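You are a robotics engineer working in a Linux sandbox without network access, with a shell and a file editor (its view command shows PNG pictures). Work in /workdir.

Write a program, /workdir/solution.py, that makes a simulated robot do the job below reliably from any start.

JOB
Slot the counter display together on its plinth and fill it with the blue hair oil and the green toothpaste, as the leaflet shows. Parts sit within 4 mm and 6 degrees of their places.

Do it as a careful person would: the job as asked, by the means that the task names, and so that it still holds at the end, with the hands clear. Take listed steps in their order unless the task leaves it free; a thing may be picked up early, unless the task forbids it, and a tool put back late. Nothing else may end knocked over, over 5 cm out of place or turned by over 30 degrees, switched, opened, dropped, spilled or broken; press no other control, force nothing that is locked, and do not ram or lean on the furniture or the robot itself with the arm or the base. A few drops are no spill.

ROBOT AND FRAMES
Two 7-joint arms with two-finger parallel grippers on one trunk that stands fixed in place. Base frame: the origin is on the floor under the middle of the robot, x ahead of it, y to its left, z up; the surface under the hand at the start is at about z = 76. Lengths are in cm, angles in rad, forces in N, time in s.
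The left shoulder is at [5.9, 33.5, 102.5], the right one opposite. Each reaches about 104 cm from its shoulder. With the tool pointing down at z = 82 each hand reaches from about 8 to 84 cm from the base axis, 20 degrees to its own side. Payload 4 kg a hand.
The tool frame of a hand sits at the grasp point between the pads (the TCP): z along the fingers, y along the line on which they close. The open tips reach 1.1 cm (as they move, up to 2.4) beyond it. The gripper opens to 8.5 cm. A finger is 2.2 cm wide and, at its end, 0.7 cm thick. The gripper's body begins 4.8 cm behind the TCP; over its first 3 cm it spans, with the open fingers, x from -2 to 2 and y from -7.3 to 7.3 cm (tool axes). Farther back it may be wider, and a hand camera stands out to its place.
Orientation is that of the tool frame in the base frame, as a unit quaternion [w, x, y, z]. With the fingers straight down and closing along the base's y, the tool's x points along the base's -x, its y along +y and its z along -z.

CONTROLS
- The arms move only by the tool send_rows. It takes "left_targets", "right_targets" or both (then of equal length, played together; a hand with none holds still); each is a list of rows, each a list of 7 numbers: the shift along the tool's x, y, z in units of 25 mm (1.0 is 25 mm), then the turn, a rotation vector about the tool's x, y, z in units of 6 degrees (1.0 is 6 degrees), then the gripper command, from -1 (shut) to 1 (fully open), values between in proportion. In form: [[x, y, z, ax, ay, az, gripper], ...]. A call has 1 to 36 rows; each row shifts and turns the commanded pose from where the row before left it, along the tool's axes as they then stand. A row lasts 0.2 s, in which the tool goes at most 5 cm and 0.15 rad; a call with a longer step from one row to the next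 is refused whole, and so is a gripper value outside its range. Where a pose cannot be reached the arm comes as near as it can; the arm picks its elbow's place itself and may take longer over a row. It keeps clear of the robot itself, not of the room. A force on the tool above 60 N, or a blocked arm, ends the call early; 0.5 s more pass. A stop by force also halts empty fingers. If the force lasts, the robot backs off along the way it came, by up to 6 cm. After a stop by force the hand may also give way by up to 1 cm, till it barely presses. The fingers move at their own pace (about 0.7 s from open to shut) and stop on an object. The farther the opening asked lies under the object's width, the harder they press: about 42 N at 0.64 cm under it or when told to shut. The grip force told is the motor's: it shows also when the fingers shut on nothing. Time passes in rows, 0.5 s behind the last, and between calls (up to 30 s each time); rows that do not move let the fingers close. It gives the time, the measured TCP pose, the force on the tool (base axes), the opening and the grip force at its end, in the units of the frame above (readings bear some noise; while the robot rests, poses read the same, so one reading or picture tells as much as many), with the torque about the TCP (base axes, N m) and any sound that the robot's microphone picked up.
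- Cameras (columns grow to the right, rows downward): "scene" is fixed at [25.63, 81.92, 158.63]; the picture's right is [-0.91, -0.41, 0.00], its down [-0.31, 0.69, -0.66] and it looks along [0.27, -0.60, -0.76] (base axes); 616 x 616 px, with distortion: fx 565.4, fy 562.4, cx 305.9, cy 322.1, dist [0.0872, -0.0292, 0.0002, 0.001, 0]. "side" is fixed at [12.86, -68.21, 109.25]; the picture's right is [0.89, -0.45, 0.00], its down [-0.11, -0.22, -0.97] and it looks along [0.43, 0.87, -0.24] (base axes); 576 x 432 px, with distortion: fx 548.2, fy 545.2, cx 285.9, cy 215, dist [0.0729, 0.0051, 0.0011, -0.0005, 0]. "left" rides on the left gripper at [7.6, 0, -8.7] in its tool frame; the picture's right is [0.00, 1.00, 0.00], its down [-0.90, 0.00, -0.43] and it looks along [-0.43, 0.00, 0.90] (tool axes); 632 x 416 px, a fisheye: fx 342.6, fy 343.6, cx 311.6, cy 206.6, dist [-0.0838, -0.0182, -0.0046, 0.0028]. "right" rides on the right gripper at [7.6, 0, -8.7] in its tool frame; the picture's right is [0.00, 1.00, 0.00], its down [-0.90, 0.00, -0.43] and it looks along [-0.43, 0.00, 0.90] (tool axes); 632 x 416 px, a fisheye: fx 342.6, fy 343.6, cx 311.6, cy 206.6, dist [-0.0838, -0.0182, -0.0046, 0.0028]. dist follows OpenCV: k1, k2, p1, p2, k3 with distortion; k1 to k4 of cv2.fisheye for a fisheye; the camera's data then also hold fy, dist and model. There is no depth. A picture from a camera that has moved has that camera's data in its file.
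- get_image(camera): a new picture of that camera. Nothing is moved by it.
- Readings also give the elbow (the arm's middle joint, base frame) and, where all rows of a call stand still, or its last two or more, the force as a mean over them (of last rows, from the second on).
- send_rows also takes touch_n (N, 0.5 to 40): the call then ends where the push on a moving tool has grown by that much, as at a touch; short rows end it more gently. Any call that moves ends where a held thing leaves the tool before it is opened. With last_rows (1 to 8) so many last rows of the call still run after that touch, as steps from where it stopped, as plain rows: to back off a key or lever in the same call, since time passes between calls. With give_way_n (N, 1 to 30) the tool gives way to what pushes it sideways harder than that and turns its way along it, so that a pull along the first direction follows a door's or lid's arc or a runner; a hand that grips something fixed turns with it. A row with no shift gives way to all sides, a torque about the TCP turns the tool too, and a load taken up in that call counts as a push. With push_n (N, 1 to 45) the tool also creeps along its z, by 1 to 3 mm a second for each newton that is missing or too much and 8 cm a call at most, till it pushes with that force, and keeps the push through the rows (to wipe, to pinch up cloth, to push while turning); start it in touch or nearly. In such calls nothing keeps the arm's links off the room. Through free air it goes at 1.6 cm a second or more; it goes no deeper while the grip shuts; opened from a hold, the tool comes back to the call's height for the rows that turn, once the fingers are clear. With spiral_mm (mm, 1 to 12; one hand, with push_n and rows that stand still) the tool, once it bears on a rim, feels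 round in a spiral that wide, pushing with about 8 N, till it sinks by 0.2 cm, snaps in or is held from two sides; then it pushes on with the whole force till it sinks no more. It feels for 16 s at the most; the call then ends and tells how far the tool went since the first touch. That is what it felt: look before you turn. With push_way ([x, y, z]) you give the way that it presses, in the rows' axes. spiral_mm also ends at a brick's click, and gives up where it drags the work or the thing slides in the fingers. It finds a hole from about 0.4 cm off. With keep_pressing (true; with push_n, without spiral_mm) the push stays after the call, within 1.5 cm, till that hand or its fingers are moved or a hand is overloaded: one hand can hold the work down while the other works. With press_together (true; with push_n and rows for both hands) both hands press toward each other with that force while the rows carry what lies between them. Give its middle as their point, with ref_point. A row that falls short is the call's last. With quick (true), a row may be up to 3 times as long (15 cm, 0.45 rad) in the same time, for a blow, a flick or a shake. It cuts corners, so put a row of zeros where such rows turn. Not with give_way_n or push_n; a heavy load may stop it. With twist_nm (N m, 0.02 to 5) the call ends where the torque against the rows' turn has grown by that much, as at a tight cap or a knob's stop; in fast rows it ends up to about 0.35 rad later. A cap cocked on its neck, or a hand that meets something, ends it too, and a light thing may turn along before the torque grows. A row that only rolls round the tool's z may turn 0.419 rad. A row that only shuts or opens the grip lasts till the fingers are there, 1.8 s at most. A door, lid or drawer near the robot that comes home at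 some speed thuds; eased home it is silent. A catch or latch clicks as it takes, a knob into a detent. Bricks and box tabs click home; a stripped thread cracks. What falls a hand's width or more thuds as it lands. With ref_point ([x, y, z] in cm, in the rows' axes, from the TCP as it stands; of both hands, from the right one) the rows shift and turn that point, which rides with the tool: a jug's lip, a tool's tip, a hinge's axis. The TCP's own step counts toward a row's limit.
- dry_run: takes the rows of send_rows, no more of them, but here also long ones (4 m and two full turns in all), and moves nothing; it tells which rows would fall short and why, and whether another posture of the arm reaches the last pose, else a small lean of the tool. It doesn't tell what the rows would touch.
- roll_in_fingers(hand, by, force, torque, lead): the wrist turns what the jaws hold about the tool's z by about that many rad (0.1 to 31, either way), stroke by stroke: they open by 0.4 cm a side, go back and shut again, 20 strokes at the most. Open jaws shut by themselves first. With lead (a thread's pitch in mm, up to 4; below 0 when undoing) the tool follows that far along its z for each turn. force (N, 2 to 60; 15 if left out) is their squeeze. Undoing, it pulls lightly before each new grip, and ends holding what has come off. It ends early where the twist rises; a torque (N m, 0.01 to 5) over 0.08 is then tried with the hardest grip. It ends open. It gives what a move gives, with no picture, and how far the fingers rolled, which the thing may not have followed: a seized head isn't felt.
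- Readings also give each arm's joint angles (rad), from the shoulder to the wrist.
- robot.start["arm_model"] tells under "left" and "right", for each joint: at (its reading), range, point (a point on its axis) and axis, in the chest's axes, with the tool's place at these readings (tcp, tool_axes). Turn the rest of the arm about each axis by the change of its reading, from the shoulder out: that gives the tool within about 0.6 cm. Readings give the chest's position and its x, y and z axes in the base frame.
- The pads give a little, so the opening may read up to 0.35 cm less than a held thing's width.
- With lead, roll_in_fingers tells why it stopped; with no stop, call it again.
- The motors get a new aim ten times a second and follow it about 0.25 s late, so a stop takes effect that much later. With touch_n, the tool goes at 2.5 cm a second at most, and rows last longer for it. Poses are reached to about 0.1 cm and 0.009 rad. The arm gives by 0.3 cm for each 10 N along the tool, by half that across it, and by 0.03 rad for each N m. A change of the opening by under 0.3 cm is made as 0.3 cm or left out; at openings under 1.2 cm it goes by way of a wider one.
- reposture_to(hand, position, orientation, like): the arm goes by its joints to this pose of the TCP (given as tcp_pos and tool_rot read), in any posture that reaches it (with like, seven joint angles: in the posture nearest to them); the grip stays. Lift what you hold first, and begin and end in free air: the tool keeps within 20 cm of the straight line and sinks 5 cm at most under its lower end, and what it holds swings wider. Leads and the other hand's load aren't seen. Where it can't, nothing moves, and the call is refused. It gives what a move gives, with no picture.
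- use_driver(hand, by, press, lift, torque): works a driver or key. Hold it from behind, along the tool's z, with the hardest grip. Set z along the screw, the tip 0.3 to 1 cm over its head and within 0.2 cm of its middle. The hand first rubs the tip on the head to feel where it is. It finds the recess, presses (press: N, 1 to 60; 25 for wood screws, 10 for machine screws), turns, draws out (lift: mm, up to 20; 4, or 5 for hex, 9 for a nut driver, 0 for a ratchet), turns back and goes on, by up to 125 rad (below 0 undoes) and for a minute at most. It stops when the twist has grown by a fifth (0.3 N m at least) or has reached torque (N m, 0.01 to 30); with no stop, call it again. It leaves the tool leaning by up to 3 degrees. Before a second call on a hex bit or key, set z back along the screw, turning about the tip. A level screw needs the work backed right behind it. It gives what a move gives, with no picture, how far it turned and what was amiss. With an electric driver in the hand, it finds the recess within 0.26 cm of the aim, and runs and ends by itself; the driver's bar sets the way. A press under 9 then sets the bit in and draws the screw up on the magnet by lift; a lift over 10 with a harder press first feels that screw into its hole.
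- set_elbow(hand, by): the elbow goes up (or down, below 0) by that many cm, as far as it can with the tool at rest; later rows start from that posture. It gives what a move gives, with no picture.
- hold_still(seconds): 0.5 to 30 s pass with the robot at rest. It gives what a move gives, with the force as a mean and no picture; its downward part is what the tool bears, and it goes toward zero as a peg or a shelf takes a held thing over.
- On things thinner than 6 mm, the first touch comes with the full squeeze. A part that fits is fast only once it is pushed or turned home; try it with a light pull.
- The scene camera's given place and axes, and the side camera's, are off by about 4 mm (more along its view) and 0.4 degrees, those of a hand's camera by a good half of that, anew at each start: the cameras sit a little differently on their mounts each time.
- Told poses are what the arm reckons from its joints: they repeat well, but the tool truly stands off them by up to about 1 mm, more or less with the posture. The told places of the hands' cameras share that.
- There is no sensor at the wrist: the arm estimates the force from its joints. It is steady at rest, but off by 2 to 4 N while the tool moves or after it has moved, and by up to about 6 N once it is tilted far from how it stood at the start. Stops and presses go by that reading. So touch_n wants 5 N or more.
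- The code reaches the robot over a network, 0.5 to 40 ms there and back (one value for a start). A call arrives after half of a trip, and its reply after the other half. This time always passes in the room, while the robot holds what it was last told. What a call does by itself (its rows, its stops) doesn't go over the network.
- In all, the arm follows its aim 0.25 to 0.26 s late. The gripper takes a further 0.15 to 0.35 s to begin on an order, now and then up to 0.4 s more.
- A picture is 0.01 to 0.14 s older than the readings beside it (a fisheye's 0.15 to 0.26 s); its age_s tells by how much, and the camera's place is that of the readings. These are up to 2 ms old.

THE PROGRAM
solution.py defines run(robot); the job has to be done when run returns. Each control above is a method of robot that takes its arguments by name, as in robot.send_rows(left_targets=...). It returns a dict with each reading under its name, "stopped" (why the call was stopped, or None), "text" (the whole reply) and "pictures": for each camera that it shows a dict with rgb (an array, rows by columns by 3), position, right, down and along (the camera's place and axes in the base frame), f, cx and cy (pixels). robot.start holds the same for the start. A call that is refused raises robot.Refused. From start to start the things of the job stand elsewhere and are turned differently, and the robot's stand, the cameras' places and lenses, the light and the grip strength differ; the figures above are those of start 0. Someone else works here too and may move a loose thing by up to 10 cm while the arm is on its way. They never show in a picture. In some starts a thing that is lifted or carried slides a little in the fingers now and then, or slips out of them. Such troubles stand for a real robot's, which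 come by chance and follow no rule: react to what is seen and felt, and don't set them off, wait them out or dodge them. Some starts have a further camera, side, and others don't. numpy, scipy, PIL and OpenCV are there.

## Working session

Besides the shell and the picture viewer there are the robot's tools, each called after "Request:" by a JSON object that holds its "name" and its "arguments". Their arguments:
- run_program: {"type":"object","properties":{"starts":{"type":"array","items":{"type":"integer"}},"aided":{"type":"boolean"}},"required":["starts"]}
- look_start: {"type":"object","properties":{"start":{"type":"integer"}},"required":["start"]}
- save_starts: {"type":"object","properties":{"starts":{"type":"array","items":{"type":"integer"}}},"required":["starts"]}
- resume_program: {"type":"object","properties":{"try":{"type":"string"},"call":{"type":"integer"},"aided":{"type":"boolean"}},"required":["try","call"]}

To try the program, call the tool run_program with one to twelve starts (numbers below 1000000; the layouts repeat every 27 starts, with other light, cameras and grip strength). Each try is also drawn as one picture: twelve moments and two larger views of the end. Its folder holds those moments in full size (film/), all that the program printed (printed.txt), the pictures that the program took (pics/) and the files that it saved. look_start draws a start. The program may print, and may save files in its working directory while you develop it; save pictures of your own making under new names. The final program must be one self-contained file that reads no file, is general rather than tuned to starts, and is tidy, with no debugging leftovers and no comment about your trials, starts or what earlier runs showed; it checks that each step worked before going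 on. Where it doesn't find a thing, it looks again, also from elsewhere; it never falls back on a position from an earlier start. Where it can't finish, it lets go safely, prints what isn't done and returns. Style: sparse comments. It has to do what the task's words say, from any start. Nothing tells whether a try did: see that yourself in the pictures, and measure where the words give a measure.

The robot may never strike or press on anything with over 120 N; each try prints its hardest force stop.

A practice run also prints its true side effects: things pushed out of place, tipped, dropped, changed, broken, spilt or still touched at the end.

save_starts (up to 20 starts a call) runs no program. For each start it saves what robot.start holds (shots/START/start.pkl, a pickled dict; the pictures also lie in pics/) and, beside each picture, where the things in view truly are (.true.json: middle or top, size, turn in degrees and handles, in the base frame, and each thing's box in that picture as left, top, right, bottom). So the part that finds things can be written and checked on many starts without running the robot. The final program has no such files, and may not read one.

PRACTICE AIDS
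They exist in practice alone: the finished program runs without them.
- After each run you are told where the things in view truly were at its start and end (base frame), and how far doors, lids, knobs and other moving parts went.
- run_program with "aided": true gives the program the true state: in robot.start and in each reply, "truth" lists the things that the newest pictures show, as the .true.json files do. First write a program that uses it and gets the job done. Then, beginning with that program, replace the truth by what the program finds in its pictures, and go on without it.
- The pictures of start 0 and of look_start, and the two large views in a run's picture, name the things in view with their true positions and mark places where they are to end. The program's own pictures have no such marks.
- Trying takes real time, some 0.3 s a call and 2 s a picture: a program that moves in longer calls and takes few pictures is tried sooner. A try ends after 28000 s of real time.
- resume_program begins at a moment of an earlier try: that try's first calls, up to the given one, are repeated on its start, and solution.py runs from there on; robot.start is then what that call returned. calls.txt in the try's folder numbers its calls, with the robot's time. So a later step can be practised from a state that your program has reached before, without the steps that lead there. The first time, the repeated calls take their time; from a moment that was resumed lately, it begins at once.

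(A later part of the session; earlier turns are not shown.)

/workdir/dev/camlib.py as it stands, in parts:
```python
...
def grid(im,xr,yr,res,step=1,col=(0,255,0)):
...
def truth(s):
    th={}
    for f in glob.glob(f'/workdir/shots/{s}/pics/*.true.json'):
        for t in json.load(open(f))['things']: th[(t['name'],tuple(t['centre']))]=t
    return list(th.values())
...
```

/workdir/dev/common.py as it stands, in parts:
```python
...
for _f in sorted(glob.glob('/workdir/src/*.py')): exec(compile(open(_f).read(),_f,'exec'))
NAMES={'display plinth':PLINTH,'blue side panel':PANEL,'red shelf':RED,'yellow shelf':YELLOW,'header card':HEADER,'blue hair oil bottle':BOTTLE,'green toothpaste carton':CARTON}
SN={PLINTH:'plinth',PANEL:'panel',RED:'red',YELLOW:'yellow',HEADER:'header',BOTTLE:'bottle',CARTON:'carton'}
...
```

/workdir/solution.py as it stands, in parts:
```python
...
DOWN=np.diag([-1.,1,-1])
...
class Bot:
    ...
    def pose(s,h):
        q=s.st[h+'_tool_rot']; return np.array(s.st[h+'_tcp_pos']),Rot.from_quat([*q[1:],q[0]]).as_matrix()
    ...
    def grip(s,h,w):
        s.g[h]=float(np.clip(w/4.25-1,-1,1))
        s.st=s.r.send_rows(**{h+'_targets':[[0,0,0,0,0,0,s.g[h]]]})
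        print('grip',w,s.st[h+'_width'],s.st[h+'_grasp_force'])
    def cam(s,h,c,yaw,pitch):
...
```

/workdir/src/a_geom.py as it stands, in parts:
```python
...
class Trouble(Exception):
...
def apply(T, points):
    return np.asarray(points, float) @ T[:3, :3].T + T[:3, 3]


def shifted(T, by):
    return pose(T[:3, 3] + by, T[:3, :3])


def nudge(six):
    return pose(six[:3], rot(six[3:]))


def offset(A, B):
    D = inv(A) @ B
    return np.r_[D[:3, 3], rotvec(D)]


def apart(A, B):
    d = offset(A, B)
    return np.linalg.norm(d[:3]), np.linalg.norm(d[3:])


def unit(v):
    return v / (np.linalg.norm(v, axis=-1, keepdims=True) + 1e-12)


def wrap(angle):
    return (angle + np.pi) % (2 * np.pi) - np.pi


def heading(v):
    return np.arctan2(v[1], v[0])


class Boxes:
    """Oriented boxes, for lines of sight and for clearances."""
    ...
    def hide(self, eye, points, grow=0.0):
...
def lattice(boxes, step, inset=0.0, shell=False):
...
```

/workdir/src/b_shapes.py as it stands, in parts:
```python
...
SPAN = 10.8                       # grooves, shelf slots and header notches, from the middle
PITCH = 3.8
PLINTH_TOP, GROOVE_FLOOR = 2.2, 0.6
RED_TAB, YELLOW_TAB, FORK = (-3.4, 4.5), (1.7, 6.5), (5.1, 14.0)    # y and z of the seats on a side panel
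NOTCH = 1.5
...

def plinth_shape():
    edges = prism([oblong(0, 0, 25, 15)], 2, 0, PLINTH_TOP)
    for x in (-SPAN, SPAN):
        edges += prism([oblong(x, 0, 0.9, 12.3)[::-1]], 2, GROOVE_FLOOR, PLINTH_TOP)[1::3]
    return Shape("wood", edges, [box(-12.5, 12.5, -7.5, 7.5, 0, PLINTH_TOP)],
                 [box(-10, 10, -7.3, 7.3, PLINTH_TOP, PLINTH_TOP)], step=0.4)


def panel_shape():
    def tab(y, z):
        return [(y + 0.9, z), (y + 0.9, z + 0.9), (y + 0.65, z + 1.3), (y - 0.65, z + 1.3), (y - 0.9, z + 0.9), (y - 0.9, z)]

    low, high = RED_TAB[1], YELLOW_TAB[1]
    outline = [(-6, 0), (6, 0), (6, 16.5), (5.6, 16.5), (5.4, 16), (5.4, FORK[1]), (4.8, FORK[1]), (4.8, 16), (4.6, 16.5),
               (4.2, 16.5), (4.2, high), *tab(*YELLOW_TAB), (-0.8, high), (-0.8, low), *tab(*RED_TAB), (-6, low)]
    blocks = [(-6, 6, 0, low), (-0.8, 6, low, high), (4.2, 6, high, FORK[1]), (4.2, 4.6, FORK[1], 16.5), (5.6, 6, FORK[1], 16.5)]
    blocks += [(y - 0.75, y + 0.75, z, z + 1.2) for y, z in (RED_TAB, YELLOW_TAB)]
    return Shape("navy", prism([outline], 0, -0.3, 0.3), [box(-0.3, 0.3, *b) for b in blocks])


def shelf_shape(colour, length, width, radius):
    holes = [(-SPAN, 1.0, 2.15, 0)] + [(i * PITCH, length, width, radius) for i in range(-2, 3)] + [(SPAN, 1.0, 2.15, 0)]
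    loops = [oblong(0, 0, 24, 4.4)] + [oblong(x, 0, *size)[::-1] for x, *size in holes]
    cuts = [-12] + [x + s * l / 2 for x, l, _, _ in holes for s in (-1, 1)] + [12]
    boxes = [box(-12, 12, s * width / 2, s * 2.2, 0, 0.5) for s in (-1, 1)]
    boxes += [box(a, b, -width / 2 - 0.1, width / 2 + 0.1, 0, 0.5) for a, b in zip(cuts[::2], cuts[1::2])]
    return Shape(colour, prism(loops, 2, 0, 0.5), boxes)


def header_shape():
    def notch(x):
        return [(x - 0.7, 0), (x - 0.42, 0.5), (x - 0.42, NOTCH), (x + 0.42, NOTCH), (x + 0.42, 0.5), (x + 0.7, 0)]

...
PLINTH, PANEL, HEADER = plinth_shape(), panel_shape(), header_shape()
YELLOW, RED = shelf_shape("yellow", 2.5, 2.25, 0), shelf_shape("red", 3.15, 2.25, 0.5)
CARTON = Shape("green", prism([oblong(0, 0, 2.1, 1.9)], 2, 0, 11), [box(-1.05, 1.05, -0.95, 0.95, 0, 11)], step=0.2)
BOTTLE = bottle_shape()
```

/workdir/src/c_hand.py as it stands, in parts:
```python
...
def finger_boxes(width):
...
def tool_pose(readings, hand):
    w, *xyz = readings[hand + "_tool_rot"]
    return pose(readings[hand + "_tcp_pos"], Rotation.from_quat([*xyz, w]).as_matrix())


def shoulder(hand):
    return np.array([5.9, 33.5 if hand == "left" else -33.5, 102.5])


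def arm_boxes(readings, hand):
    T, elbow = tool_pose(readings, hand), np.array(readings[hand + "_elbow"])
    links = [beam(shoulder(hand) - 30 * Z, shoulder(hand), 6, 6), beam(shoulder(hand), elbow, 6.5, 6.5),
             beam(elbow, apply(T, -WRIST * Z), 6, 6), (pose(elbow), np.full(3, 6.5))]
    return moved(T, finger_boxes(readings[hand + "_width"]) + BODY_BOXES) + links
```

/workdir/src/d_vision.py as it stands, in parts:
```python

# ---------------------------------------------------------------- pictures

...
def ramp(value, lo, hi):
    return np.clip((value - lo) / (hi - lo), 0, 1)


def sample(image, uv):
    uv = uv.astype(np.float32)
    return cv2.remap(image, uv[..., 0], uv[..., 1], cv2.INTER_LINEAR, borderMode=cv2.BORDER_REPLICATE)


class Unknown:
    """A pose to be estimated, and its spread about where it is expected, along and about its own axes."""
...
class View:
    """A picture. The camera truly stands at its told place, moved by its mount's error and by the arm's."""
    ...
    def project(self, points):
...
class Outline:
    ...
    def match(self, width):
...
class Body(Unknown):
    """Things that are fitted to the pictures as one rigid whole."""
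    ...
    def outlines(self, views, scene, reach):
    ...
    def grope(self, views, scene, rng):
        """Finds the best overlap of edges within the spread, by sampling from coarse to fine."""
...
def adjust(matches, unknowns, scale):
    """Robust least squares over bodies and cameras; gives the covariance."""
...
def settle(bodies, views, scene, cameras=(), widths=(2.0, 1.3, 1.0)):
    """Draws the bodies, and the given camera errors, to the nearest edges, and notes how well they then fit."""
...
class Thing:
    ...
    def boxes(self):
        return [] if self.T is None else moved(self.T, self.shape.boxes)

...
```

View /workdir/pics/a.png

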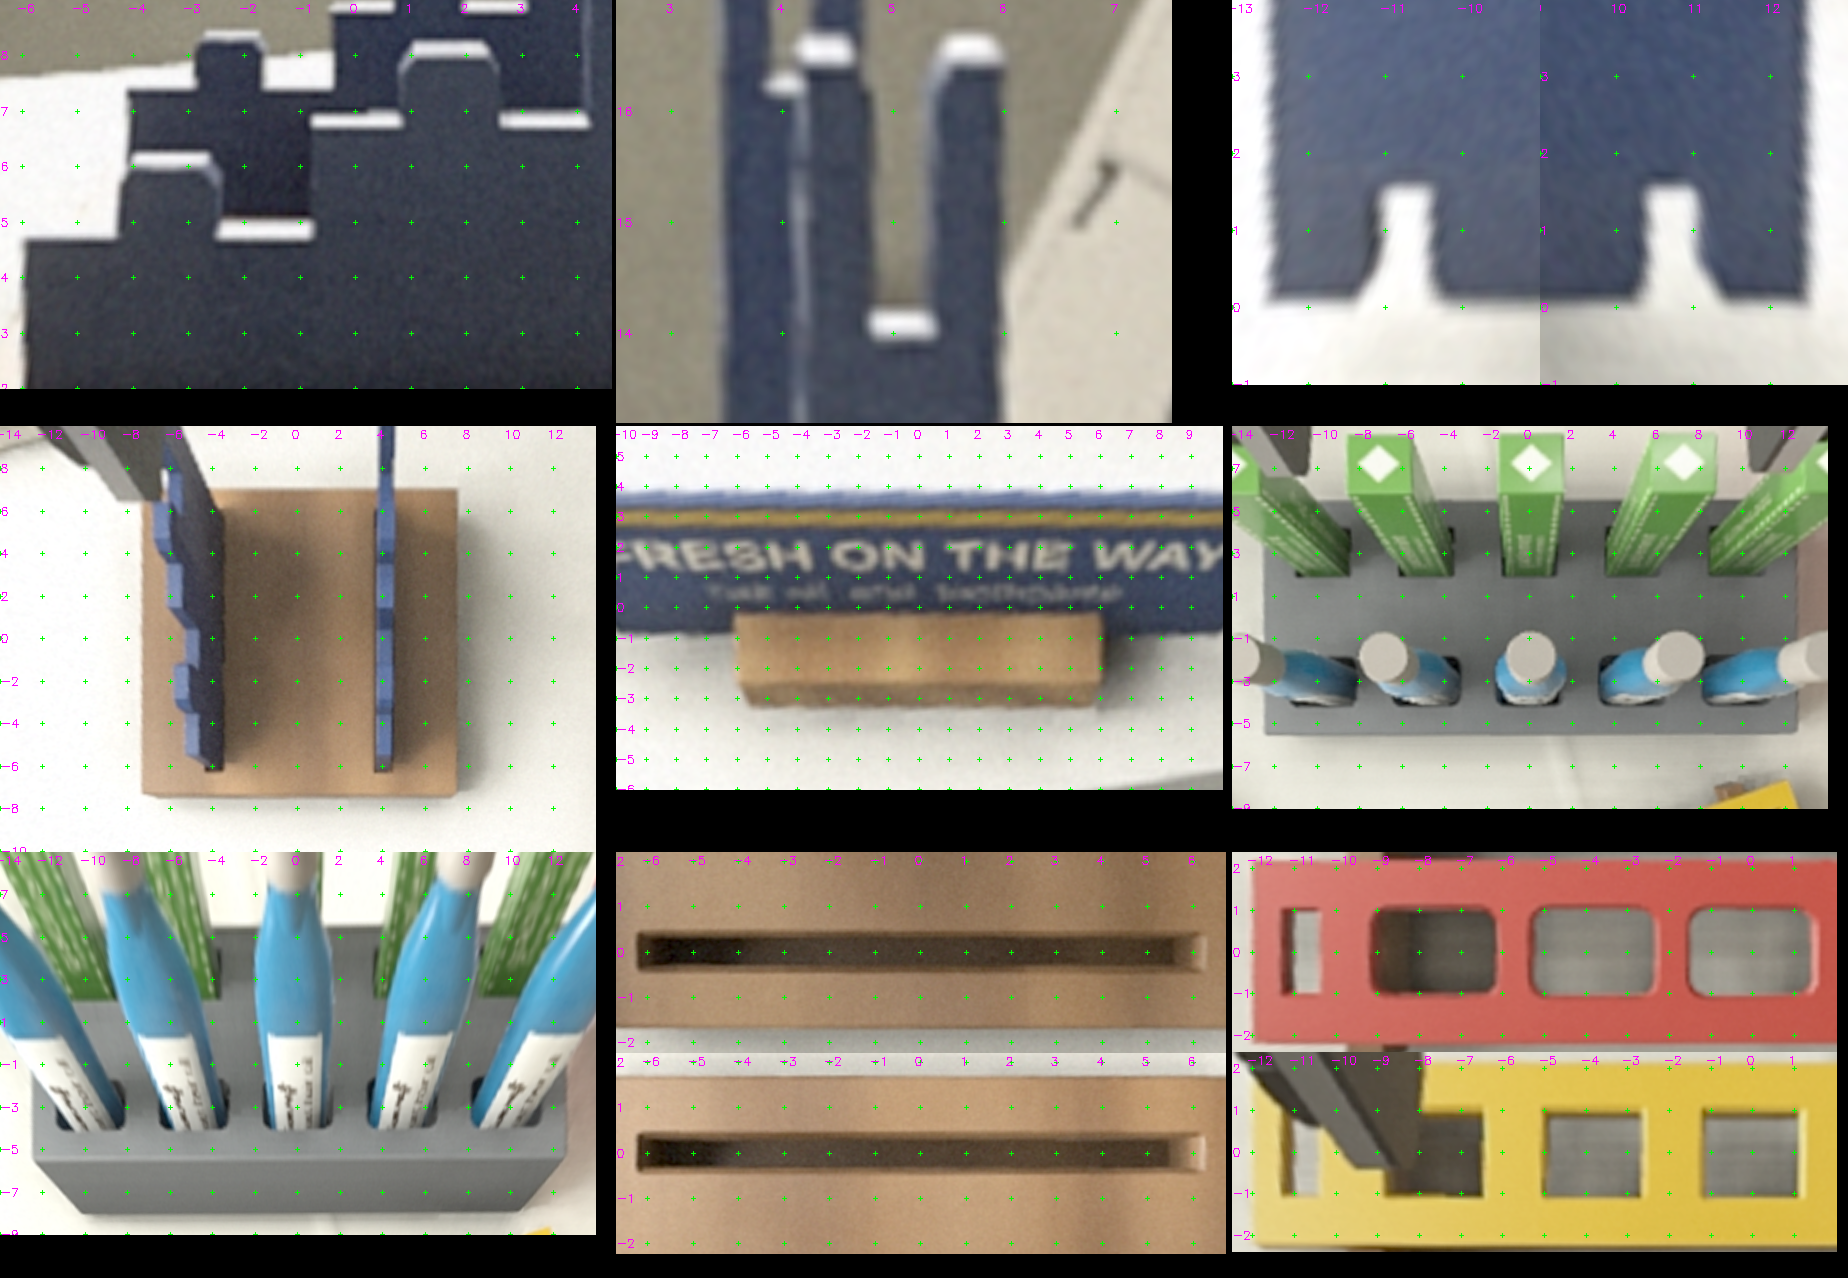

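```bash
cd /workdir; python3 - <<'E'
s=open('src/b_shapes.py').read()
s=s.replace("(-3.4, 4.5), (1.7, 6.5)","(-3.4, 4.7), (1.7, 6.7)").replace("0.9, 12.3","0.9, 12.4")
s=s.replace("(5.6, 16.5), (5.4, 16), (5.4, FORK[1]), (4.8, FORK[1]), (4.8, 16), (4.6, 16.5),","(5.55, 16.5), (5.4, 16.2), (5.4, FORK[1]), (4.8, FORK[1]), (4.8, 16.2), (4.65, 16.5),")
s=s.replace("1.0, 2.15, 0","0.95, 2.12, 0").replace('"yellow", 2.5, 2.25','"yellow", 2.45, 2.22').replace('"red", 3.15, 2.25','"red", 3.05, 2.25')
s=s.replace("[(x - 0.7, 0), (x - 0.42, 0.5), (x - 0.42, NOTCH), (x + 0.42, NOTCH), (x + 0.42, 0.5), (x + 0.7, 0)]","[(x - 0.6, 0), (x - 0.4, 0.6), (x - 0.4, NOTCH), (x + 0.4, NOTCH), (x + 0.4, 0.6), (x + 0.6, 0)]")
s=s.replace('''def plinth_shape''','''class Bulk:
    """Something that only hides and obstructs."""
    colour = None

    def __init__(self, *boxes):
        self.boxes = list(boxes)


def plinth_shape''')
open('src/b_shapes.py','w').write(s)
E
cat >> src/d_vision.py <<'E'

class Scan:
    """Where on the table the colours lie, level by level, as several views agree on it."""
    CELL = 0.5

    def __init__(self, views):
        self.views, self.levels = views, {}
        self.grid = np.stack(np.meshgrid(np.arange(12, 100, self.CELL), np.arange(-60, 90, self.CELL), indexing="ij"), -1)

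    def level(self, colour, z):
        z = round(z * 2) / 2
        if z not in self.levels:
            points = np.dstack([self.grid, np.full(self.grid.shape[:2], z)])
            self.levels[z] = {"seen": []}
            for view in self.views:
                uv, seen = view.project(points)
                few = points[1::3, 1::3]
                hidden = view.robot.hide(view.T[:3, 3], few.reshape(-1, 3), 0.2).reshape(few.shape[:2])
                hidden = cv2.resize(hidden.astype(np.float32), seen.shape[::-1]) > 0.2
                self.levels[z]["seen"].append((uv.astype(np.float32), seen & ~hidden))
        level = self.levels[z]
        if colour not in level:
            total = sum(sample(view.colour(colour), uv) * seen for view, (uv, seen) in zip(self.views, level["seen"]))
            level[colour] = (total / (0.5 + sum(seen * 1 for _, seen in level["seen"]))).astype(np.float32)
        return level[colour]

    def search(self, members, count, near=None, radius=None):
        """The likeliest poses on the table for a rigid group of (shape, place in the group), best first."""
        marks = [(shape.colour, point, 1 / len(members) / len(points)) for shape, place in members
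                 for points in [apply(place, np.random.default_rng(0).permutation(shape.paint)[:200 // len(members)])]
                 for point in points]
        rows, columns = self.grid.shape[:2]
        pad = int(max(np.hypot(*point[:2]) for _, point, _ in marks) / self.CELL) + 2
        padded = {key: np.pad(self.level(key[0], TABLE + key[1] / 2), pad)
                  for key in {(colour, round(point[2] * 2)) for colour, point, _ in marks}}
        yaws = np.arange(0, 360, 4) * DEG
        scores = np.zeros((len(yaws), rows, columns), np.float32)
        for score, yaw in zip(scores, yaws):
            turn = rot(yaw * Z)
            for colour, point, share in marks:
                i, j = pad + np.round((turn @ point)[:2] / self.CELL).astype(int)
                score += np.float32(share) * padded[colour, round(point[2] * 2)][i:i + rows, j:j + columns]
        if near is not None:
            scores *= np.linalg.norm(self.grid - near[:2], axis=-1) < radius
        found = []
        for _ in range(count):
            k, i, j = np.unravel_index(scores.argmax(), scores.shape)
            found.append((float(scores[k, i, j]), pose([*self.grid[i, j], TABLE], rot(yaws[k] * Z))))
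            scores[np.abs(wrap(yaws - yaws[k])) < 14 * DEG, max(i - 4, 0):i + 5, max(j - 4, 0):j + 5] = 0
        return found

    def blob(self, colour, height, without=()):
        """The outline of the largest patch of a colour at a height, as points on the table."""
        level = cv2.GaussianBlur(self.level(colour, TABLE + height), (0, 0), 1.5)
        for thing in without:
            local = (self.grid - thing.T[:2, 3]) @ thing.T[:2, :2]
            level[(np.abs(local) < thing.shape.hi[:2] + 5).all(-1)] = 0
        if level.max() < 0.2:
            return None
        labels, _ = ndimage.label(level > 0.72 * level.max())
        return self.grid[labels == np.bincount(labels.ravel())[1:].argmax() + 1]

E
cat > src/e_arms.py <<'E'

# ---------------------------------------------------------------- moving

def aimed(yaw, tilt=0.0):
    """Tool axes that point down and by tilt toward yaw, with the camera behind."""
    return rot(yaw * Z) @ rot(-tilt * Y) @ DOWN


def lean_and_yaw(T):
    axis = np.cross(-Z, T[:3, 2])
    lean = unit(axis) * np.arctan2(np.linalg.norm(axis), -T[2, 2])
    return lean, heading(-rot(-lean) @ T[:3, 0])


def glide(A, B, turn=None, step=3.0, angle=0.12):
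    """Poses from A to B, turning about the vertical by turn, or else the short way."""
    (lean_a, yaw_a), (lean_b, yaw_b) = lean_and_yaw(A), lean_and_yaw(B)
    turn = wrap(yaw_b - yaw_a) if turn is None else turn
    way = B[:3, 3] - A[:3, 3]
    count = max(1, int(np.ceil(max(np.linalg.norm(way) / step, np.hypot(turn, np.linalg.norm(lean_b - lean_a)) / angle))))
    return [pose(A[:3, 3] + s * way, rot(lean_a + s * (lean_b - lean_a)) @ aimed(yaw_a + s * turn))
            for s in np.arange(1, count + 1) / count]


def stretch(hand, T):
    return np.linalg.norm(apply(T, -WRIST * Z) - shoulder(hand))


def bearing(hand, T):
    return heading(apply(T, -WRIST * Z) - shoulder(hand))


def wind(hand, T, about=165 * DEG):
    """How far the last joints are wound from having the camera face the shoulder; they allow about one turn."""
    side = 1 if hand == "left" else -1
    return about + wrap(side * (lean_and_yaw(T)[1] - bearing(hand, T)) - about)


def turn_between(hand, A, wound, B):
    side = 1 if hand == "left" else -1
    return side * (wind(hand, B) - wound) + wrap(bearing(hand, B) - bearing(hand, A))


BODY_POINTS = lattice(BODY_BOXES, 2.0, shell=True)


def hand_points(width):
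    return np.vstack([lattice(finger_boxes(width), 1.1, shell=True), BODY_POINTS])


class Arms:
    def __init__(self, robot):
        self.robot, self.now = robot, robot.start
        self.aim = {hand: self.tool(hand) for hand in HANDS}
        self.jaw = {hand: self.width(hand) for hand in HANDS}
        self.resting = True

    def tool(self, hand):
        return tool_pose(self.now, hand)

    def width(self, hand):
        return self.now[hand + "_width"]

    def force(self, hand):
        return np.array(self.now[hand + "_force"])

    def wound(self, hand):
        q = self.now[hand + "_joint angles"]
        return wind(hand, self.aim[hand], np.pi - q[6] - q[4] * np.cos(q[5]))

    def rows(self, hand, poses):
        jaw = np.clip(self.jaw[hand] / 4.25 - 1, -1, 1)
        steps = [offset(A, B) for A, B in zip([self.aim[hand], *poses], poses)]
        return {hand + "_targets": [np.r_[d[:3] / 2.5, d[3:] / (6 * DEG), jaw].tolist() for d in steps]}

    def reaches(self, hand, poses):
        try:
            return "short" not in self.robot.dry_run(**self.rows(hand, poses[::-int(np.ceil(len(poses) / 30))][::-1]))["text"]
        except self.robot.Refused:
            return False

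    def follow(self, hand, poses, **options):
        """Plays the poses, a row each; gives the reason if the robot stopped on the way."""
        for i in range(0, len(poses), 36):
            self.now = self.robot.send_rows(**self.rows(hand, poses[i:i + 36]), **options)
            self.resting = False
            aim, tool = poses[i:i + 36][-1], self.tool(hand)
            distance, angle = apart(aim, tool)
            astray = self.now["stopped"] or distance > 0.6 or angle > 0.04
            self.aim[hand] = tool if astray else aim if options else aim @ nudge(0.25 * offset(aim, tool))
            if astray:
                return self.now["stopped"] or "fell short"
        return None

    def line(self, hand, T, step=2.0, **options):
        return self.follow(hand, glide(self.aim[hand], T, step=step), **options)

    def exactly(self, hand, T, points, within=0.06):
        """Goes to T, and corrects till the given points of the tool frame are read to be in place."""
        stopped = self.line(hand, T, 1.0)
        for _ in range(4):
            if stopped or np.abs(apply(self.tool(hand), points) - apply(T, points))[:, :2].max() < within:
                break
            stopped = self.follow(hand, [self.aim[hand] @ nudge(0.7 * offset(self.tool(hand), T))] * 2)
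        return stopped

    def grip(self, hand, width):
        self.jaw[hand] = width
        self.follow(hand, [self.aim[hand]])

    def rest(self, seconds=0.6):
        if not self.resting:
            self.now, self.resting = self.robot.hold_still(seconds=seconds), True

E
cat > src/f_job.py <<'E'

# ---------------------------------------------------------------- grasps and seats

class Grasp:
    """The pads meet the part at contact, that far back from their tips; T is the tool in the part's frame."""

    def __init__(self, contact, back, axes, width, play, squeeze, cost):
        self.T = pose(contact - axes[:, 2] * (tip(width) - back), axes)
        self.contact, self.width, self.cost = np.array(contact, float), width, cost
        self.open, self.shut, self.loose = width + play, max(width - squeeze, 0), width + min(play, 0.6)


def grasps_of(shape):
    out = []
    for yaw, tilt in itertools.product((0, 90, 180, 270), range(0, 60, 8)):
        axes, sideways = aimed(yaw * DEG, tilt * DEG), yaw % 180 == 90
        sin, cos, cost = np.sin(tilt * DEG), np.cos(tilt * DEG), (tilt / 25) ** 2
        if shape is CARTON:
            out.append(Grasp((0, 0, 9.6), 1.5, axes, 2.1 if sideways else 1.9, 1.4, 0.25, cost + 0.7 * sideways))
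        elif shape is BOTTLE:
            out.append(Grasp((0, 0, 8.6 + cos + 0.9 * sin), 1.0, axes, 1.5, 1.6, 0.7, cost))
        elif shape is PANEL and yaw == 90 and 20 < tilt < 35:
            out.append(Grasp((0, 0.8, 5.3), 1.7, axes, 0.6, 2.0, 0.6, cost))
        elif shape is PANEL and yaw == 90 and tilt < 20:
            out.append(Grasp((0, 5.1, 13.5), 1.8, axes, 0.6, 2.0, 0.6, cost + 5))
        elif shape is YELLOW and not sideways and tilt < 30:
            out.append(Grasp((0, 0, 0.25), (1.0 - 1.1 * sin) / cos, axes, 4.4, 1.4, 0.7, 3 * cost))
        elif shape is RED and not sideways and tilt < 20:
            out += [Grasp((0, y, 0.25), (1.0 - 1.1 * sin) / cos, axes, 1.08, 1.2, 0.7, 3 * cost) for y in (-1.66, 1.66)]
        elif shape is HEADER and not sideways and tilt < 30:
            out.append(Grasp((0, 0, 5.8), 1.8, axes, 0.4, 2.2, 0.4, cost))
    return out


GRASPS = {shape: grasps_of(shape) for shape in (PANEL, YELLOW, RED, CARTON, BOTTLE, HEADER)}
SUNK = PLINTH_TOP - GROOVE_FLOOR
# how far a part goes down from its first touch to its seat
DEPTH = {PANEL: SUNK, YELLOW: 1.3, RED: 1.3, HEADER: 16.5 - FORK[1] + NOTCH,
         CARTON: YELLOW_TAB[1] + 0.5 - SUNK, BOTTLE: RED_TAB[1] + 0.5 - SUNK}
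HALF_TURN = pose(rotation=rot(np.pi * Z))


class Kit:
    """Things as they are laid out together at the start, with their stand."""

    def __init__(self, name, members, *stand):
        self.name, self.stand, self.members = name, Thing(name, Bulk(*stand)), members

    def put(self, T):
        self.stand.T = T
        for thing, place in self.members:
            thing.T = T @ place

    @property
    def things(self):
        return [thing for thing, _ in self.members]


class Plan:
    def __init__(self, cost, hand, thing, grasp, slot, flip, lift):
        self.cost, self.hand, self.thing, self.grasp = cost, hand, thing, grasp
        self.slot, self.flip, self.lift = slot, flip, lift


# ---------------------------------------------------------------- the job

class Job:
    def __init__(self, robot):
        self.robot, self.arms, self.rng = robot, Arms(robot), np.random.default_rng(0)
        self.fixed = [name for name in robot.start["pictures"] if name not in HANDS]
        self.mounts = {name: Unknown(np.eye(4), np.repeat([0.25, 0.005], 3)) for name in HANDS}
        self.mounts.update({name: Unknown(np.eye(4), [0.5, 0.5, 1, 0.009, 0.009, 0.009]) for name in self.fixed})
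        self.plinth, self.header = Thing("plinth", PLINTH), Thing("header card", HEADER)
        self.yellow, self.red = Thing("yellow shelf", YELLOW), Thing("red shelf", RED)
        self.panels = [Thing("side panel", PANEL) for _ in range(2)]
        self.cartons = [Thing("toothpaste carton", CARTON) for _ in range(5)]
        self.bottles = [Thing("hair oil bottle", BOTTLE) for _ in range(5)]
        self.steps = [self.panels, [self.yellow], [self.red], self.cartons, self.bottles, [self.header]]
        self.kits = [
            Kit("plinth", [(self.plinth, pose())]),
            Kit("shelves", [(self.red, pose((0, -3.8, 1.6))), (self.yellow, pose((0, 3.8, 1.6)))],
                box(-9.6, -8.6, -6.3, 6.3, 0, 1.5), box(8.6, 9.6, -6.3, 6.3, 0, 1.5), box(-9, 9, -0.8, 0.8, 0, 0.5)),
            Kit("side panels", [(panel, pose((x, 0, 0.6))) for panel, x in zip(self.panels, (-4, 4))],
                box(-7.5, 7.5, -7.2, 7.2, 0, 2.2)),
            Kit("goods", [(thing, pose((4.8 * (i - 2), y, 0.6))) for row, y in ((self.bottles, -3), (self.cartons, 3))
                          for i, thing in enumerate(row)], box(-12.2, 12.2, -5.4, 5.4, 0, 3.4)),
            Kit("header card", [(self.header, pose((0, 0, 0.5)))], box(-6, 6, -2.5, 2.5, 0, 2))]
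        self.clutter = []
        self.placed = {}          # thing: its slot in the display
        self.held = {}            # hand: (thing, its pose in the tool frame)

    # ------------------------------------------------------------ what is where

    @property
    def parts(self):
        return [self.plinth] + [thing for step in self.steps for thing in step]

    @property
    def scene(self):
        return self.parts + [kit.stand for kit in self.kits]

    def obstacles(self, *without):
        things = [thing for thing in self.scene + self.clutter if thing not in without]
        return Boxes([b for thing in things for b in thing.boxes()] + [box(10, 120, -90, 110, TABLE - 20, TABLE)])

    def view(self, camera):
        self.arms.rest()
        picture = self.robot.get_image(camera=camera)["pictures"][camera]
        return View(camera, picture, self.mounts[camera], self.arms.now)

    def view_pose(self, target, yaw, tilt, distance):
        R = aimed(yaw, tilt)
        return pose(target - R @ (LENS + distance * np.array([-0.28, 0, 0.96])), R)

    def view_from(self, hand, T):
        return [self.view(hand)] if self.travel(hand, T, required=False) else []

    def find_kit(self, kit, scan, views):
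        best = None
        for score, T in scan.search([(thing.shape, place) for thing, place in kit.members], 4):
            if best and score < 0.8 * best[2]:
                break
            supports = []
            for view in views:
                kit.put(T)
                body = Body([kit.stand, *kit.things], [0.6, 0.6, 0.2, 0.005, 0.005, 0.05])
                body.grope([view], self.scene, self.rng)
                settle([body], [view], self.scene, widths=(1.5,))
                if body.shown > 30:
                    supports.append((body.support, body.T))
            supports.sort(key=lambda s: -s[0])
            if len(supports) > 1 and (not best or supports[1][0] + score > best[0] + best[2]):
                mean = np.mean([offset(T, found) for _, found in supports[:2]], 0)
                best = supports[1][0], T @ nudge(mean * [1, 1, 0, 0, 0, 1]), score
            if best and best[0] > 0.7:
                break
        if best:
            kit.put(best[1])
        self.note("kit", kit.name, best and (best[0], best[2]))
        return bool(best) and best[0] > 0.5

    def find_clutter(self, scan):
        """The spray bottle, the tape dispenser, and the leaflet that leans back behind the work."""
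        self.clutter = []
        for colour, level, height, margin in (("teal", 7, 28, 2.5), ("red", 4, 11.5, 1.0)):
            points = scan.blob(colour, level, [self.red])
            if points is not None:
                centre, size, angle = cv2.minAreaRect(points.astype(np.float32))
                a, b = np.clip(np.array(size) / 2, 2.5, 8) + margin
                self.clutter.append(Thing(colour, Bulk(box(-a, a, -b, b, 0, height)), pose((*centre, TABLE), rot(angle * DEG * Z))))
                self.note("clutter", colour, centre, size, angle)
        back = max(apply(thing.T, thing.shape.hull)[:, 0].max() for thing in [self.plinth, *self.panels])
        self.clutter.append(Thing("leaflet", Bulk(box(0, 20, -8, 60, -10, 32)),
                                  pose((back + 3, self.plinth.T[1, 3], TABLE), rot(22 * DEG * Y))))

    def survey(self):
        views, missing = [], self.kits
        for x, y, yaw in ((42, 0, 0), (50, 8, 0.5), (36, -6, 1.0)):
            self.travel("right", pose((x + 4, -22 - y, 110), aimed(-yaw)), required=False)
            self.travel("left", pose((x, 38 + y, 110), aimed(yaw + 0.15)), required=False)
            views += [self.view(camera) for camera in (*HANDS, *self.fixed)]
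            scan = Scan(views)
            missing = [kit for kit in missing if not self.find_kit(kit, scan, views)]
            if not missing:
                break
        else:
            raise Trouble("could not find the " + " or the ".join(kit.name for kit in missing))
        self.find_clutter(scan)
        if self.plinth.T[:3, 1] @ [1, 0.5, 0] < 0:
            self.kits[0].put(self.plinth.T @ HALF_TURN)
        for hand, kit, side in (("right", self.kits[1], -1), ("left", self.kits[0], 1)):
            for yaw, tilt, distance in ((0, 15, 27), (90, -5, 33), (180, -20, 25), (270, 0, 30)):
                views += self.view_from(hand, self.view_pose(kit.stand.T[:3, 3] + 2 * Z, side * yaw * DEG, tilt * DEG, distance))
            self.park(hand)
        self.calibrate(views)

    def calibrate(self, views):
        """Finds how the cameras sit on their mounts, from the same things seen from many sides."""
        bodies = [Body([kit.stand, *kit.things], [1, 1, 0.08, 0.001, 0.001, 0.1]) for kit in self.kits]
        matches = []
        for kit, body in zip(self.kits[:2], bodies):
            for view in views:
                alone = Body([kit.stand, *kit.things], [0.6, 0.6, 0.3, 0.005, 0.005, 0.02])
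                alone.grope([view], self.scene, self.rng)
                settle([alone], [view], self.scene)
                if alone.shown > 60 and alone.support > 0.6:
                    for thing, line in alone.outlines([view], self.scene, 4):
                        line.match(1.0)
                        matches.append((body, thing, line))
                alone.put(alone.expected)
        cameras = [*self.mounts.values(), *(view.sag for view in views if view.name in HANDS)]
        for scale in (10, 4, 2):
            adjust(matches, bodies + cameras, scale)
        for kit, body in zip(self.kits[2:], bodies[2:]):
            alone = Body([kit.stand, *kit.things], [0.5, 0.5, 0.05, 0.001, 0.001, 0.03])
            alone.grope(views, self.scene, self.rng)
            body.put(alone.T)
        settle(bodies, views, self.scene, cameras)
        self.note("calibrated", len(matches), [round(b.support, 2) for b in bodies])

    def refit(self, things, views, spread, frame=None):
        body = Body(things, spread, frame)
        body.grope(views, self.scene, self.rng)
        settle([body], views, self.scene)
        self.note("refit", things[0].name, len(things), offset(body.expected, body.T), body.support, body.shown)
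        if body.support < 0.5:
            body.put(body.expected)
        return body.support >= 0.5

    # ------------------------------------------------------------ getting about

    def carry(self, hand):
        if hand in self.held:
            thing, in_hand = self.held[hand]
            thing.T = self.arms.tool(hand) @ in_hand

    def route(self, hand, goal):
        """A way to the goal that keeps the hand and its load clear of everything, and that the arm can follow."""
        start, points, without = self.arms.aim[hand], hand_points(self.arms.width(hand)), []
        if hand in self.held:
            thing, in_hand = self.held[hand]
            points, without = np.vstack([points, apply(in_hand, thing.shape.hull)]), [thing]
        obstacles = self.obstacles(*without)
        ends = [(T[:3, 3], obstacles.gap(apply(T, points))) for T in (start, goal)]
        if ends[1][1] < 0 or stretch(hand, goal) > 73:
            return None

        def clear(T):
            wanted = min(2.5, *(gap - 0.3 + 0.15 * max(np.linalg.norm(T[:2, 3] - p[:2]) - 0.5, 0) for p, gap in ends))
            return stretch(hand, T) < 73.2 and obstacles.gap(apply(T, points), 3) >= wanted

        def raised(T, z):
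            T = shifted(T, max(z - T[2, 3], 0) * Z)
            inward = unit((shoulder(hand) - apply(T, -WRIST * Z)) * [1, 1, 0])
            return shifted(T, 1.2 * max(stretch(hand, T) - 72.3, 0) * inward)

        turn = turn_between(hand, start, self.arms.wound(hand), goal)
        top = max(start[2, 3], goal[2, 3])
        for turn in (turn, turn - np.copysign(2 * np.pi, turn)):
            refused = 0
            for z in (0, *(top + np.array([0, 3, 6, 9, 13, 17, 22, 28]))):
                a, b = (raised(start, z), raised(goal, z)) if z else (start, goal)
                poses = glide(start, a, step=2) + glide(a, b, turn) + glide(b, goal, step=2)
                if refused < 2 and all(map(clear, poses)):
                    if self.arms.reaches(hand, poses):
                        return poses
                    refused += 1
        return None

    def travel(self, hand, goal, required=True):
        poses = self.route(hand, goal)
        stopped = self.arms.follow(hand, poses) if poses else "no clear way"
        self.carry(hand)
        if stopped:
            self.note("travel", hand, goal[:3, 3], stopped)
        if stopped and required:
            raise Trouble(f"the {hand} hand did not get there: {stopped}")
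        return not stopped

    def park(self, hand):
        side = 1 if hand == "left" else -1
        T = pose((36, 48 if side > 0 else -36, 110), aimed(0.8 if side > 0 else -0.5))
        if apart(self.arms.tool(hand), T)[0] > 2:
            self.travel(hand, T, required=False)

    def watch(self, worker):
        """A view of what the worker holds, from its side, by the other hand's camera."""
        hand, thing = HANDS[worker == "left"], self.held[worker][0]
        arm = Boxes(arm_boxes(self.arms.now, worker))
        obstacles, points, marks = self.obstacles(), hand_points(8.5), apply(thing.T, thing.shape.paint)
        others, options = self.obstacles(thing), []
        for yaw, tilt, distance in itertools.product(np.arange(-120, 130, 15), (20, 35), (28, 36, 46)):
            T = self.view_pose(thing.middle - 2 * Z, yaw * DEG, tilt * DEG, distance)
            if not 36 < stretch(hand, T) < 71 or T[0, 3] < 24:
                continue
            eye = apply(T, LENS)
            shown = 1 - (arm.hide(eye, marks) | others.hide(eye, marks)).mean()
            across = abs(unit(thing.middle - eye) @ self.arms.tool(worker)[:3, 1])
            options.append((-shown * min(across, 0.65) / (distance + 20), len(options), T))
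        tried = 0
        for _, _, T in sorted(options):
            if tried < 8 and obstacles.gap(apply(T, points)) > 3 and arm.gap(apply(T, points), 8) > 7:
                tried += 1
                if self.travel(hand, T, required=False):
                    return [hand]
        return self.fixed

    # ------------------------------------------------------------ planning

    def seat(self, shape, slot):
        """Where a part belongs, going by the parts that carry it as they were last seen."""
        if shape is PANEL:
            return self.plinth.T @ pose((slot * SPAN, 0, GROOVE_FLOOR))
        if shape in (CARTON, BOTTLE):
            shelf = self.yellow if shape is CARTON else self.red
            along = shelf.T[:3, 0] * np.sign(shelf.T[:3, 0] @ self.plinth.T[:3, 0])
            x, y, _ = shelf.middle + slot * PITCH * along
            return pose((x, y, self.plinth.T[2, 3] + PLINTH_TOP), rot(heading(along) * Z))
        y, z = {YELLOW: YELLOW_TAB, RED: RED_TAB, HEADER: (FORK[0], FORK[1] - NOTCH)}[shape]
        a, b = (apply(panel.T, (0, y, z + DEPTH[shape])) for panel in sorted(self.panels, key=self.placed.get))
        return pose((*(a + b)[:2] / 2, self.plinth.T[2, 3] + GROOVE_FLOOR + z), rot(heading(b - a) * Z))

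    def free_slots(self, shape):
        slots = {PANEL: (-1, 1), CARTON: range(-2, 3), BOTTLE: range(-2, 3)}.get(shape, (0,))
        taken = [slot for thing, slot in self.placed.items() if thing.shape is shape]
        return [slot for slot in slots if slot not in taken]

    def plans(self, thing, slot):
        shape, obstacles, out = thing.shape, self.obstacles(thing), []
        lift = 4.0
        for grasp in GRASPS[shape]:
            pick = thing.T @ grasp.T
            pick_gap = obstacles.gap(apply(pick, hand_points(grasp.open)), 2)
            if pick_gap < 0.15 or pick[2, 2] > -0.5:
                continue
            for flip in [np.eye(4)] + [HALF_TURN] * (shape is not PANEL):
                put = self.seat(shape, slot) @ flip @ grasp.T
                put_gap = obstacles.gap(apply(put, hand_points(grasp.loose)), 2)
                body_gap = min(obstacles.gap(apply(T, BODY_POINTS), 3) for T in (pick, put))
                if put_gap < 0.02 or body_gap < 0.7:
                    continue
                for hand in HANDS:
                    far = [stretch(hand, shifted(T, up * Z)) for T, up in ((pick, 0), (pick, 11), (put, 0), (put, DEPTH[shape] + 5))]
                    if max(far) > 72.5 or min(far) < 30:
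                        continue
                    cost = grasp.cost + ramp(max(far), 67, 72.5) ** 2 * 2 + ramp(body_gap, 2.5, 0.7)
                    cost += 1.5 * ramp(put_gap, 0.8, 0) + 0.5 * ramp(pick_gap, 0.8, 0)
                    winds = [wind(hand, T) for T in (pick, put)]
                    cost += 0.15 * abs(winds[0] - winds[1]) + sum(ramp(abs(w - 165 * DEG), 150 * DEG, 180 * DEG) for w in winds)
                    out.append(Plan(cost, hand, thing, grasp, slot, flip, lift))
        return sorted(out, key=lambda plan: plan.cost)

    def choose(self, things):
        """Pairs parts and free places in their order from the left, and takes the easiest way that the arm can follow."""
        shape = things[0].shape
        slots = sorted(self.free_slots(shape), key=lambda slot: -np.linalg.norm(self.seat(shape, slot)[:3, 3] - shoulder("right")))
        things = sorted(things, key=lambda thing: thing.T[1, 3] * (1 if shape is PANEL else -1))
        for thing, slot in itertools.product(things, slots[::-1] if shape is PANEL else slots):
            for plan in self.plans(thing, slot)[:10]:
                hand, pick = plan.hand, thing.T @ plan.grasp.T
                self.park(HANDS[hand == "left"])
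                above = shifted(pick, 5.5 * Z)
                put = self.seat(shape, slot) @ plan.flip @ plan.grasp.T
                over = shifted(put, (DEPTH[shape] + 3) * Z)
                there = self.route(hand, above)
                onward = [pick, above] + glide(above, over, turn_between(hand, above, wind(hand, above), over), 8, 0.4) + [put]
                if there and self.arms.reaches(hand, there[::-6][::-1] + onward):
                    self.note("plan", thing.name, hand, slot, round(plan.cost, 2), lean_and_yaw(plan.grasp.T), wind(hand, pick) / DEG, wind(hand, put) / DEG)
                    return plan
                self.note("plan refused", hand, bool(there), wind(hand, pick) / DEG, wind(hand, put) / DEG)
        raise Trouble(f"no arm can bring the {things[0].name} to its place")

    # ------------------------------------------------------------ handling

    def pick(self, plan):
        hand, thing, grasp, arms = plan.hand, plan.thing, plan.grasp, self.arms
        arms.jaw[hand] = 8.5
        self.travel(hand, shifted(thing.T @ grasp.T, 5.5 * Z))
        views = [self.view(hand)]
        kit = next(kit for kit in self.kits if thing in kit.things)
        if not (self.refit([kit.stand, *kit.things], views, [0.3, 0.3, 0.05, 0.002, 0.002, 0.015])
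                and self.refit([thing], views, [0.1, 0.1, 0.03, 0.01, 0.01, 0.015])):
            raise Trouble(f"the {thing.name} is not where it was")
        arms.grip(hand, grasp.open)
        T = thing.T @ grasp.T
        stopped = arms.line(hand, shifted(T, 4 * Z)) or arms.line(hand, T, 0.5, touch_n=10) or arms.exactly(hand, T, np.zeros((1, 3)), 0.08)
        if stopped:
            raise Trouble(f"the fingers met something at the {thing.name}: {stopped}")
        self.note("before grip", thing=thing)
        arms.grip(hand, grasp.shut)
        arms.rest()
        self.note("gripped", arms.width(hand), arms.now[hand + "_grasp_force"], thing=thing)
        if not -0.37 < arms.width(hand) - grasp.width < 0.3 or arms.now[hand + "_grasp_force"] < 3:
            raise Trouble(f"the {thing.name} is not in the fingers")
        self.held[hand] = thing, inv(arms.tool(hand)) @ thing.T
        kit.members = [member for member in kit.members if member[0] is not thing]
        stopped = arms.line(hand, shifted(arms.aim[hand], plan.lift * Z), 0.7)
        self.carry(hand)
        if stopped:
            raise Trouble(f"could not lift the {thing.name}: {stopped}")

    def inspect(self, plan, cameras):
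        """Measures the display and the held part, as the working hand sees them."""
        hand, thing, arms = plan.hand, plan.thing, self.arms
        views = [self.view(camera) for camera in (hand, *cameras)]
        self.carry(hand)
        tool, display = arms.tool(hand), [self.plinth, *self.placed]
        whole = Body(display, [0.25, 0.25, 0.06, 0.002, 0.002, 0.012])
        whole.grope(views, self.scene, self.rng)
        sags = [view.sag for view in views[1:]]
        for sag in sags:
            sag.spread = sag.spread * 2
        settle([whole], views, self.scene, sags)
        pads = tool @ pose((0, 0, tip(plan.grasp.width) - 1.5))
        load = Body([thing], [0.3, 0.04, 0.3, 0.008, 0.06, 0.01], pads)
        load.grope(views, self.scene, self.rng)
        bearers = {PANEL: [], CARTON: [self.yellow], BOTTLE: [self.red]}.get(thing.shape, self.panels)
        bearers = [Body([b], [0.06, 0.06, 0.02, 0.002, 0.01 if b.shape is PANEL else 0.002, 0.006]) for b in bearers]
        settle([load, *bearers], views, self.scene)
        self.note("inspect", offset(whole.expected, whole.T), whole.support, whole.shown, "load", offset(load.expected, load.T), load.support, load.shown,
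                  [(offset(b.expected, b.T), round(b.support, 2)) for b in bearers], thing=thing, views=views)
        if whole.support < 0.45:
            raise Trouble("the display is not where it was")
        if load.support < 0.4:
            raise Trouble(f"the {thing.name} is not in the hand as it was")
        self.held[hand] = thing, inv(tool) @ thing.T

    def insert(self, plan):
        hand, thing, arms, shape = plan.hand, plan.thing, self.arms, plan.thing.shape

        def tool_at(height):
            return shifted(self.seat(shape, plan.slot), height * Z) @ plan.flip @ inv(self.held[hand][1])

        depth = DEPTH[shape]
        aside = -self.plinth.T[:3, 1] * {YELLOW: 1.8, RED: 1.0}.get(shape, 0)
        self.travel(hand, shifted(tool_at(depth + 2.5), aside))
        cameras = self.watch(hand) if shape in (PANEL, HEADER) else []
        self.inspect(plan, cameras)
        for attempt in range(6):
            arms.line(hand, tool_at(depth + 0.7), 1.0)
            self.inspect(plan, cameras)
            foot = apply(self.held[hand][1], [shape.lo, shape.hi * [1, 1, 0]])
            arms.exactly(hand, tool_at(depth + 0.3), foot)
            self.carry(hand)
            self.note("entry", offset(self.seat(shape, plan.slot) @ plan.flip, thing.T), arms.force(hand), thing=thing)
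            top = arms.aim[hand]
            way = [shifted(top, -d * Z) for d in np.r_[np.arange(0.12, 0.9, 0.12), np.arange(1, depth, 0.3), depth + np.arange(0.1, 0.45, 0.1)]]
            stopped = arms.follow(hand, way, touch_n=7)
            self.carry(hand)
            short = arms.tool(hand)[2, 3] - tool_at(0)[2, 3]
            self.note("down", stopped, short, arms.force(hand), thing=thing)
            if short < 0.5:
                self.inspect(plan, cameras)
                distance, angle = apart(self.seat(shape, plan.slot) @ plan.flip, thing.T)
                self.note("seated?", distance, angle / DEG)
                if distance < 0.35 and angle < 2.5 * DEG:
                    break
            arms.line(hand, shifted(top, 0.4 * Z), 0.5)
        else:
            raise Trouble(f"the {thing.name} does not go in")
        arms.grip(hand, plan.grasp.loose)
        del self.held[hand]
        self.placed[thing] = plan.slot
        arms.line(hand, shifted(arms.aim[hand], 5.5 * Z), 0.8)
        self.note("released", thing=thing)

    def note(self, *words, **more):
        pass

    def work(self):
        self.survey()
        for step in self.steps:
            while any(thing not in self.placed for thing in step):
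                plan = self.choose([thing for thing in step if thing not in self.placed])
                self.pick(plan)
                self.insert(plan)
        for hand in HANDS:
            self.park(hand)


def run(robot):
    job = Job(robot)
    try:
        job.work()
    except Trouble as trouble:
        print("Not done:", trouble)
E
cat > dev/hook.py <<'E'


# ======== development logging
import pickle as _pk, time as _tm, traceback as _tb
np.set_printoptions(precision=3, suppress=True, linewidth=250)
_TN={'display plinth':PLINTH,'blue side panel':PANEL,'red shelf':RED,'yellow shelf':YELLOW,'header card':HEADER,'blue hair oil bottle':BOTTLE,'green toothpaste carton':CARTON}
class _Spy:
    def __init__(s,r):
        s.r=r; s.start=r.start; s.Refused=r.Refused; s.calls=[('start',{},s.strip(r.start))]; s.truth=r.start.get('truth') or []; s.n=0; s.clock=0
        s.f=open('log.txt','w'); s.t0=_tm.time(); s.pics=0; s.first=list(s.truth); s.last=s.truth
    def strip(s,d):
        d=dict(d); d['pictures']={k:{a:b for a,b in v.items() if a!='rgb'} for k,v in d.get('pictures',{}).items()}; return d
    def log(s,*a):
        print(f'[{s.n} t{s.clock:.0f} p{s.pics}]',*[round(float(x),3) if isinstance(x,(float,np.floating)) else x for x in a],file=s.f,flush=True)
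    def __getattr__(s,name):
        def call(**k):
            try: d=getattr(s.r,name)(**k)
            except s.r.Refused as e:
                s.log('REFUSED',name,str(e)[:200]); s.calls.append((name,k,None)); raise
            s.n+=1; s.pics+=name=='get_image'; s.clock=d.get('clock',s.clock); s.calls.append((name,k,s.strip(d)))
            if d.get('truth'): s.truth=d['truth']
            if d.get('stopped'): s.log('STOPPED',name,d['stopped'])
            if name=='dry_run' and 'short' in d['text']: s.log('dry',d['text'][:170])
            for key in d:
                if 'sound' in key or 'heard' in key: s.log('SOUND',d[key])
            return d
        return call
def _vs(job,thing):
    tr=job.robot.truth
    if isinstance(tr,dict): tr=tr['things']
    c=[t for t in tr if _TN.get(t['name']) is thing.shape]
    if not c or thing.T is None: return ''
    t=min(c,key=lambda t:np.linalg.norm(t['centre']-thing.middle))
    return f"| true {t['centre']} yaw {t['yaw']} tilt {t['tilt']} est-true {np.round(thing.middle-t['centre'],2)} {(heading(thing.T[:3,0])/DEG-t['yaw']+90)%180-90:.1f}"
def _note(job,*a,thing=None,views=None):
    job.robot.log(*a,_vs(job,thing) if thing else '')
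    if a[0]=='calibrated':
        for n,m in job.mounts.items(): job.robot.log('  mount',n,offset(np.eye(4),m.T)*[1,1,1,57,57,57])
        for t in (job.plinth,job.panels[0],job.red,job.header,job.cartons[0],job.bottles[4]): job.robot.log('  ',t.name,_vs(job,t))
    if hasattr(job.robot.r,'on_note') and 'Replay' in type(job.robot.r).__name__: job.robot.r.on_note(job,a,thing,views)
Job.note=_note
_run=run
def run(robot):
    spy=_Spy(robot)
    try:
        _run(spy)
    except Exception:
        spy.log(_tb.format_exc()); raise
    finally:
        spy.log('END real',_tm.time()-spy.t0,'cpu',_tm.process_time())
        if 'Replay' not in type(robot).__name__: _pk.dump(spy.calls,open('calls.pkl','wb'))
E
cat > build.sh <<'E'
#!/bin/bash
cd /workdir; cat src/*.py > solution.py
[ "$1" = dev ] && cat dev/hook.py >> solution.py
python3 -c "import solution" && wc -l solution.py
E
chmod +x build.sh; ./build.sh dev
cat > /tmp/a.py <<'E'
exec(open('/workdir/dev/common.py').read())
import time
class R:
    pass
for s in range(0,27,4):
    r=R(); r.start=pickle.load(open(f'shots/{s}/start.pkl','rb')); j=Job(r); t0=time.time(); o=[]
    j.note=lambda *a,**k:o.append(np.round(np.hstack(a[2:]),2) if a[2] else None)
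    views=[View(n,p,j.mounts[n],r.start) for n,p in r.start['pictures'].items()]
    sc=Scan(views); ok=[j.find_kit(k,sc,views) for k in j.kits]; j.find_clutter(sc)
    tr=truth(s)
    print(s,all(ok),[round(max(min(np.linalg.norm(t.middle-x['centre']) for x in tr if NAMES[x['name']] is t.shape) for t in k.things),1).item() for k in j.kits],*o,round(time.time()-t0))
E
python3 /tmp/a.py
```

```text
1241 solution.py
0 False [0.6, 0.5, 0.9, 0.2, 23.1] [0.98 0.57] [0.99 0.69] [0.88 0.65] [0.85 0.67] [0.24 0.57] [89.03 -7.09  4.99  6.57 66.8 ] [ 63.29 -33.99   9.44  18.69  82.57] 11
4 False [0.4, 0.3, 0.7, 0.5, 17.9] [0.97 0.5 ] [0.95 0.8 ] [0.87 0.61] [0.81 0.63] [0.4  0.51] [69.97 17.43  5.53  1.9  71.57] [ 64.9  -29.22  11.72  22.29  74.48] 10
8 False [0.5, 0.5, 0.5, 0.6, 20.0] [0.89 0.72] [0.9  0.79] [0.96 0.67] [0.8  0.65] [0.39 0.52] [88.25 -3.5   5.    1.5  90.  ] [ 71.15 -44.46   6.57  27.04  20.14] 7
12 False [0.9, 0.1, 1.1, 0.2, 22.5] [0.73 0.48] [0.96 0.64] [0.92 0.69] [0.83 0.63] [0.26 0.61] [ 97.75 -12.25   5.5    3.5   90.  ] [ 64.51 -30.19   9.55  18.67  85.03] 9
16 False [1.1, 0.4, 0.5, 0.2, 21.5] [0.86 0.81] [0.97 0.75] [0.89 0.72] [0.75 0.64] [0.29 0.52] [93.33  0.31  7.01 11.78 57.09] [ 64.07 -27.9   12.47  19.32  87.71] 9
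20 False [0.3, 0.2, 0.1, 0.3, 18.5] [0.96 0.62] [0.95 0.87] [0.92 0.74] [0.81 0.68] [0.33 0.48] [74.79 10.02  2.79  7.06 21.8 ] [ 72.17 -44.71  16.37  29.27  25.2 ] 9
24 False [0.1, 0.2, 0.3, 0.4, 21.2] [0.89 0.67] [0.91 0.82] [0.89 0.66] [0.82 0.63] None [98.   -8.75  8.5   3.   90.  ] [ 68.92 -32.74   9.44  13.94  40.6 ] 10
```

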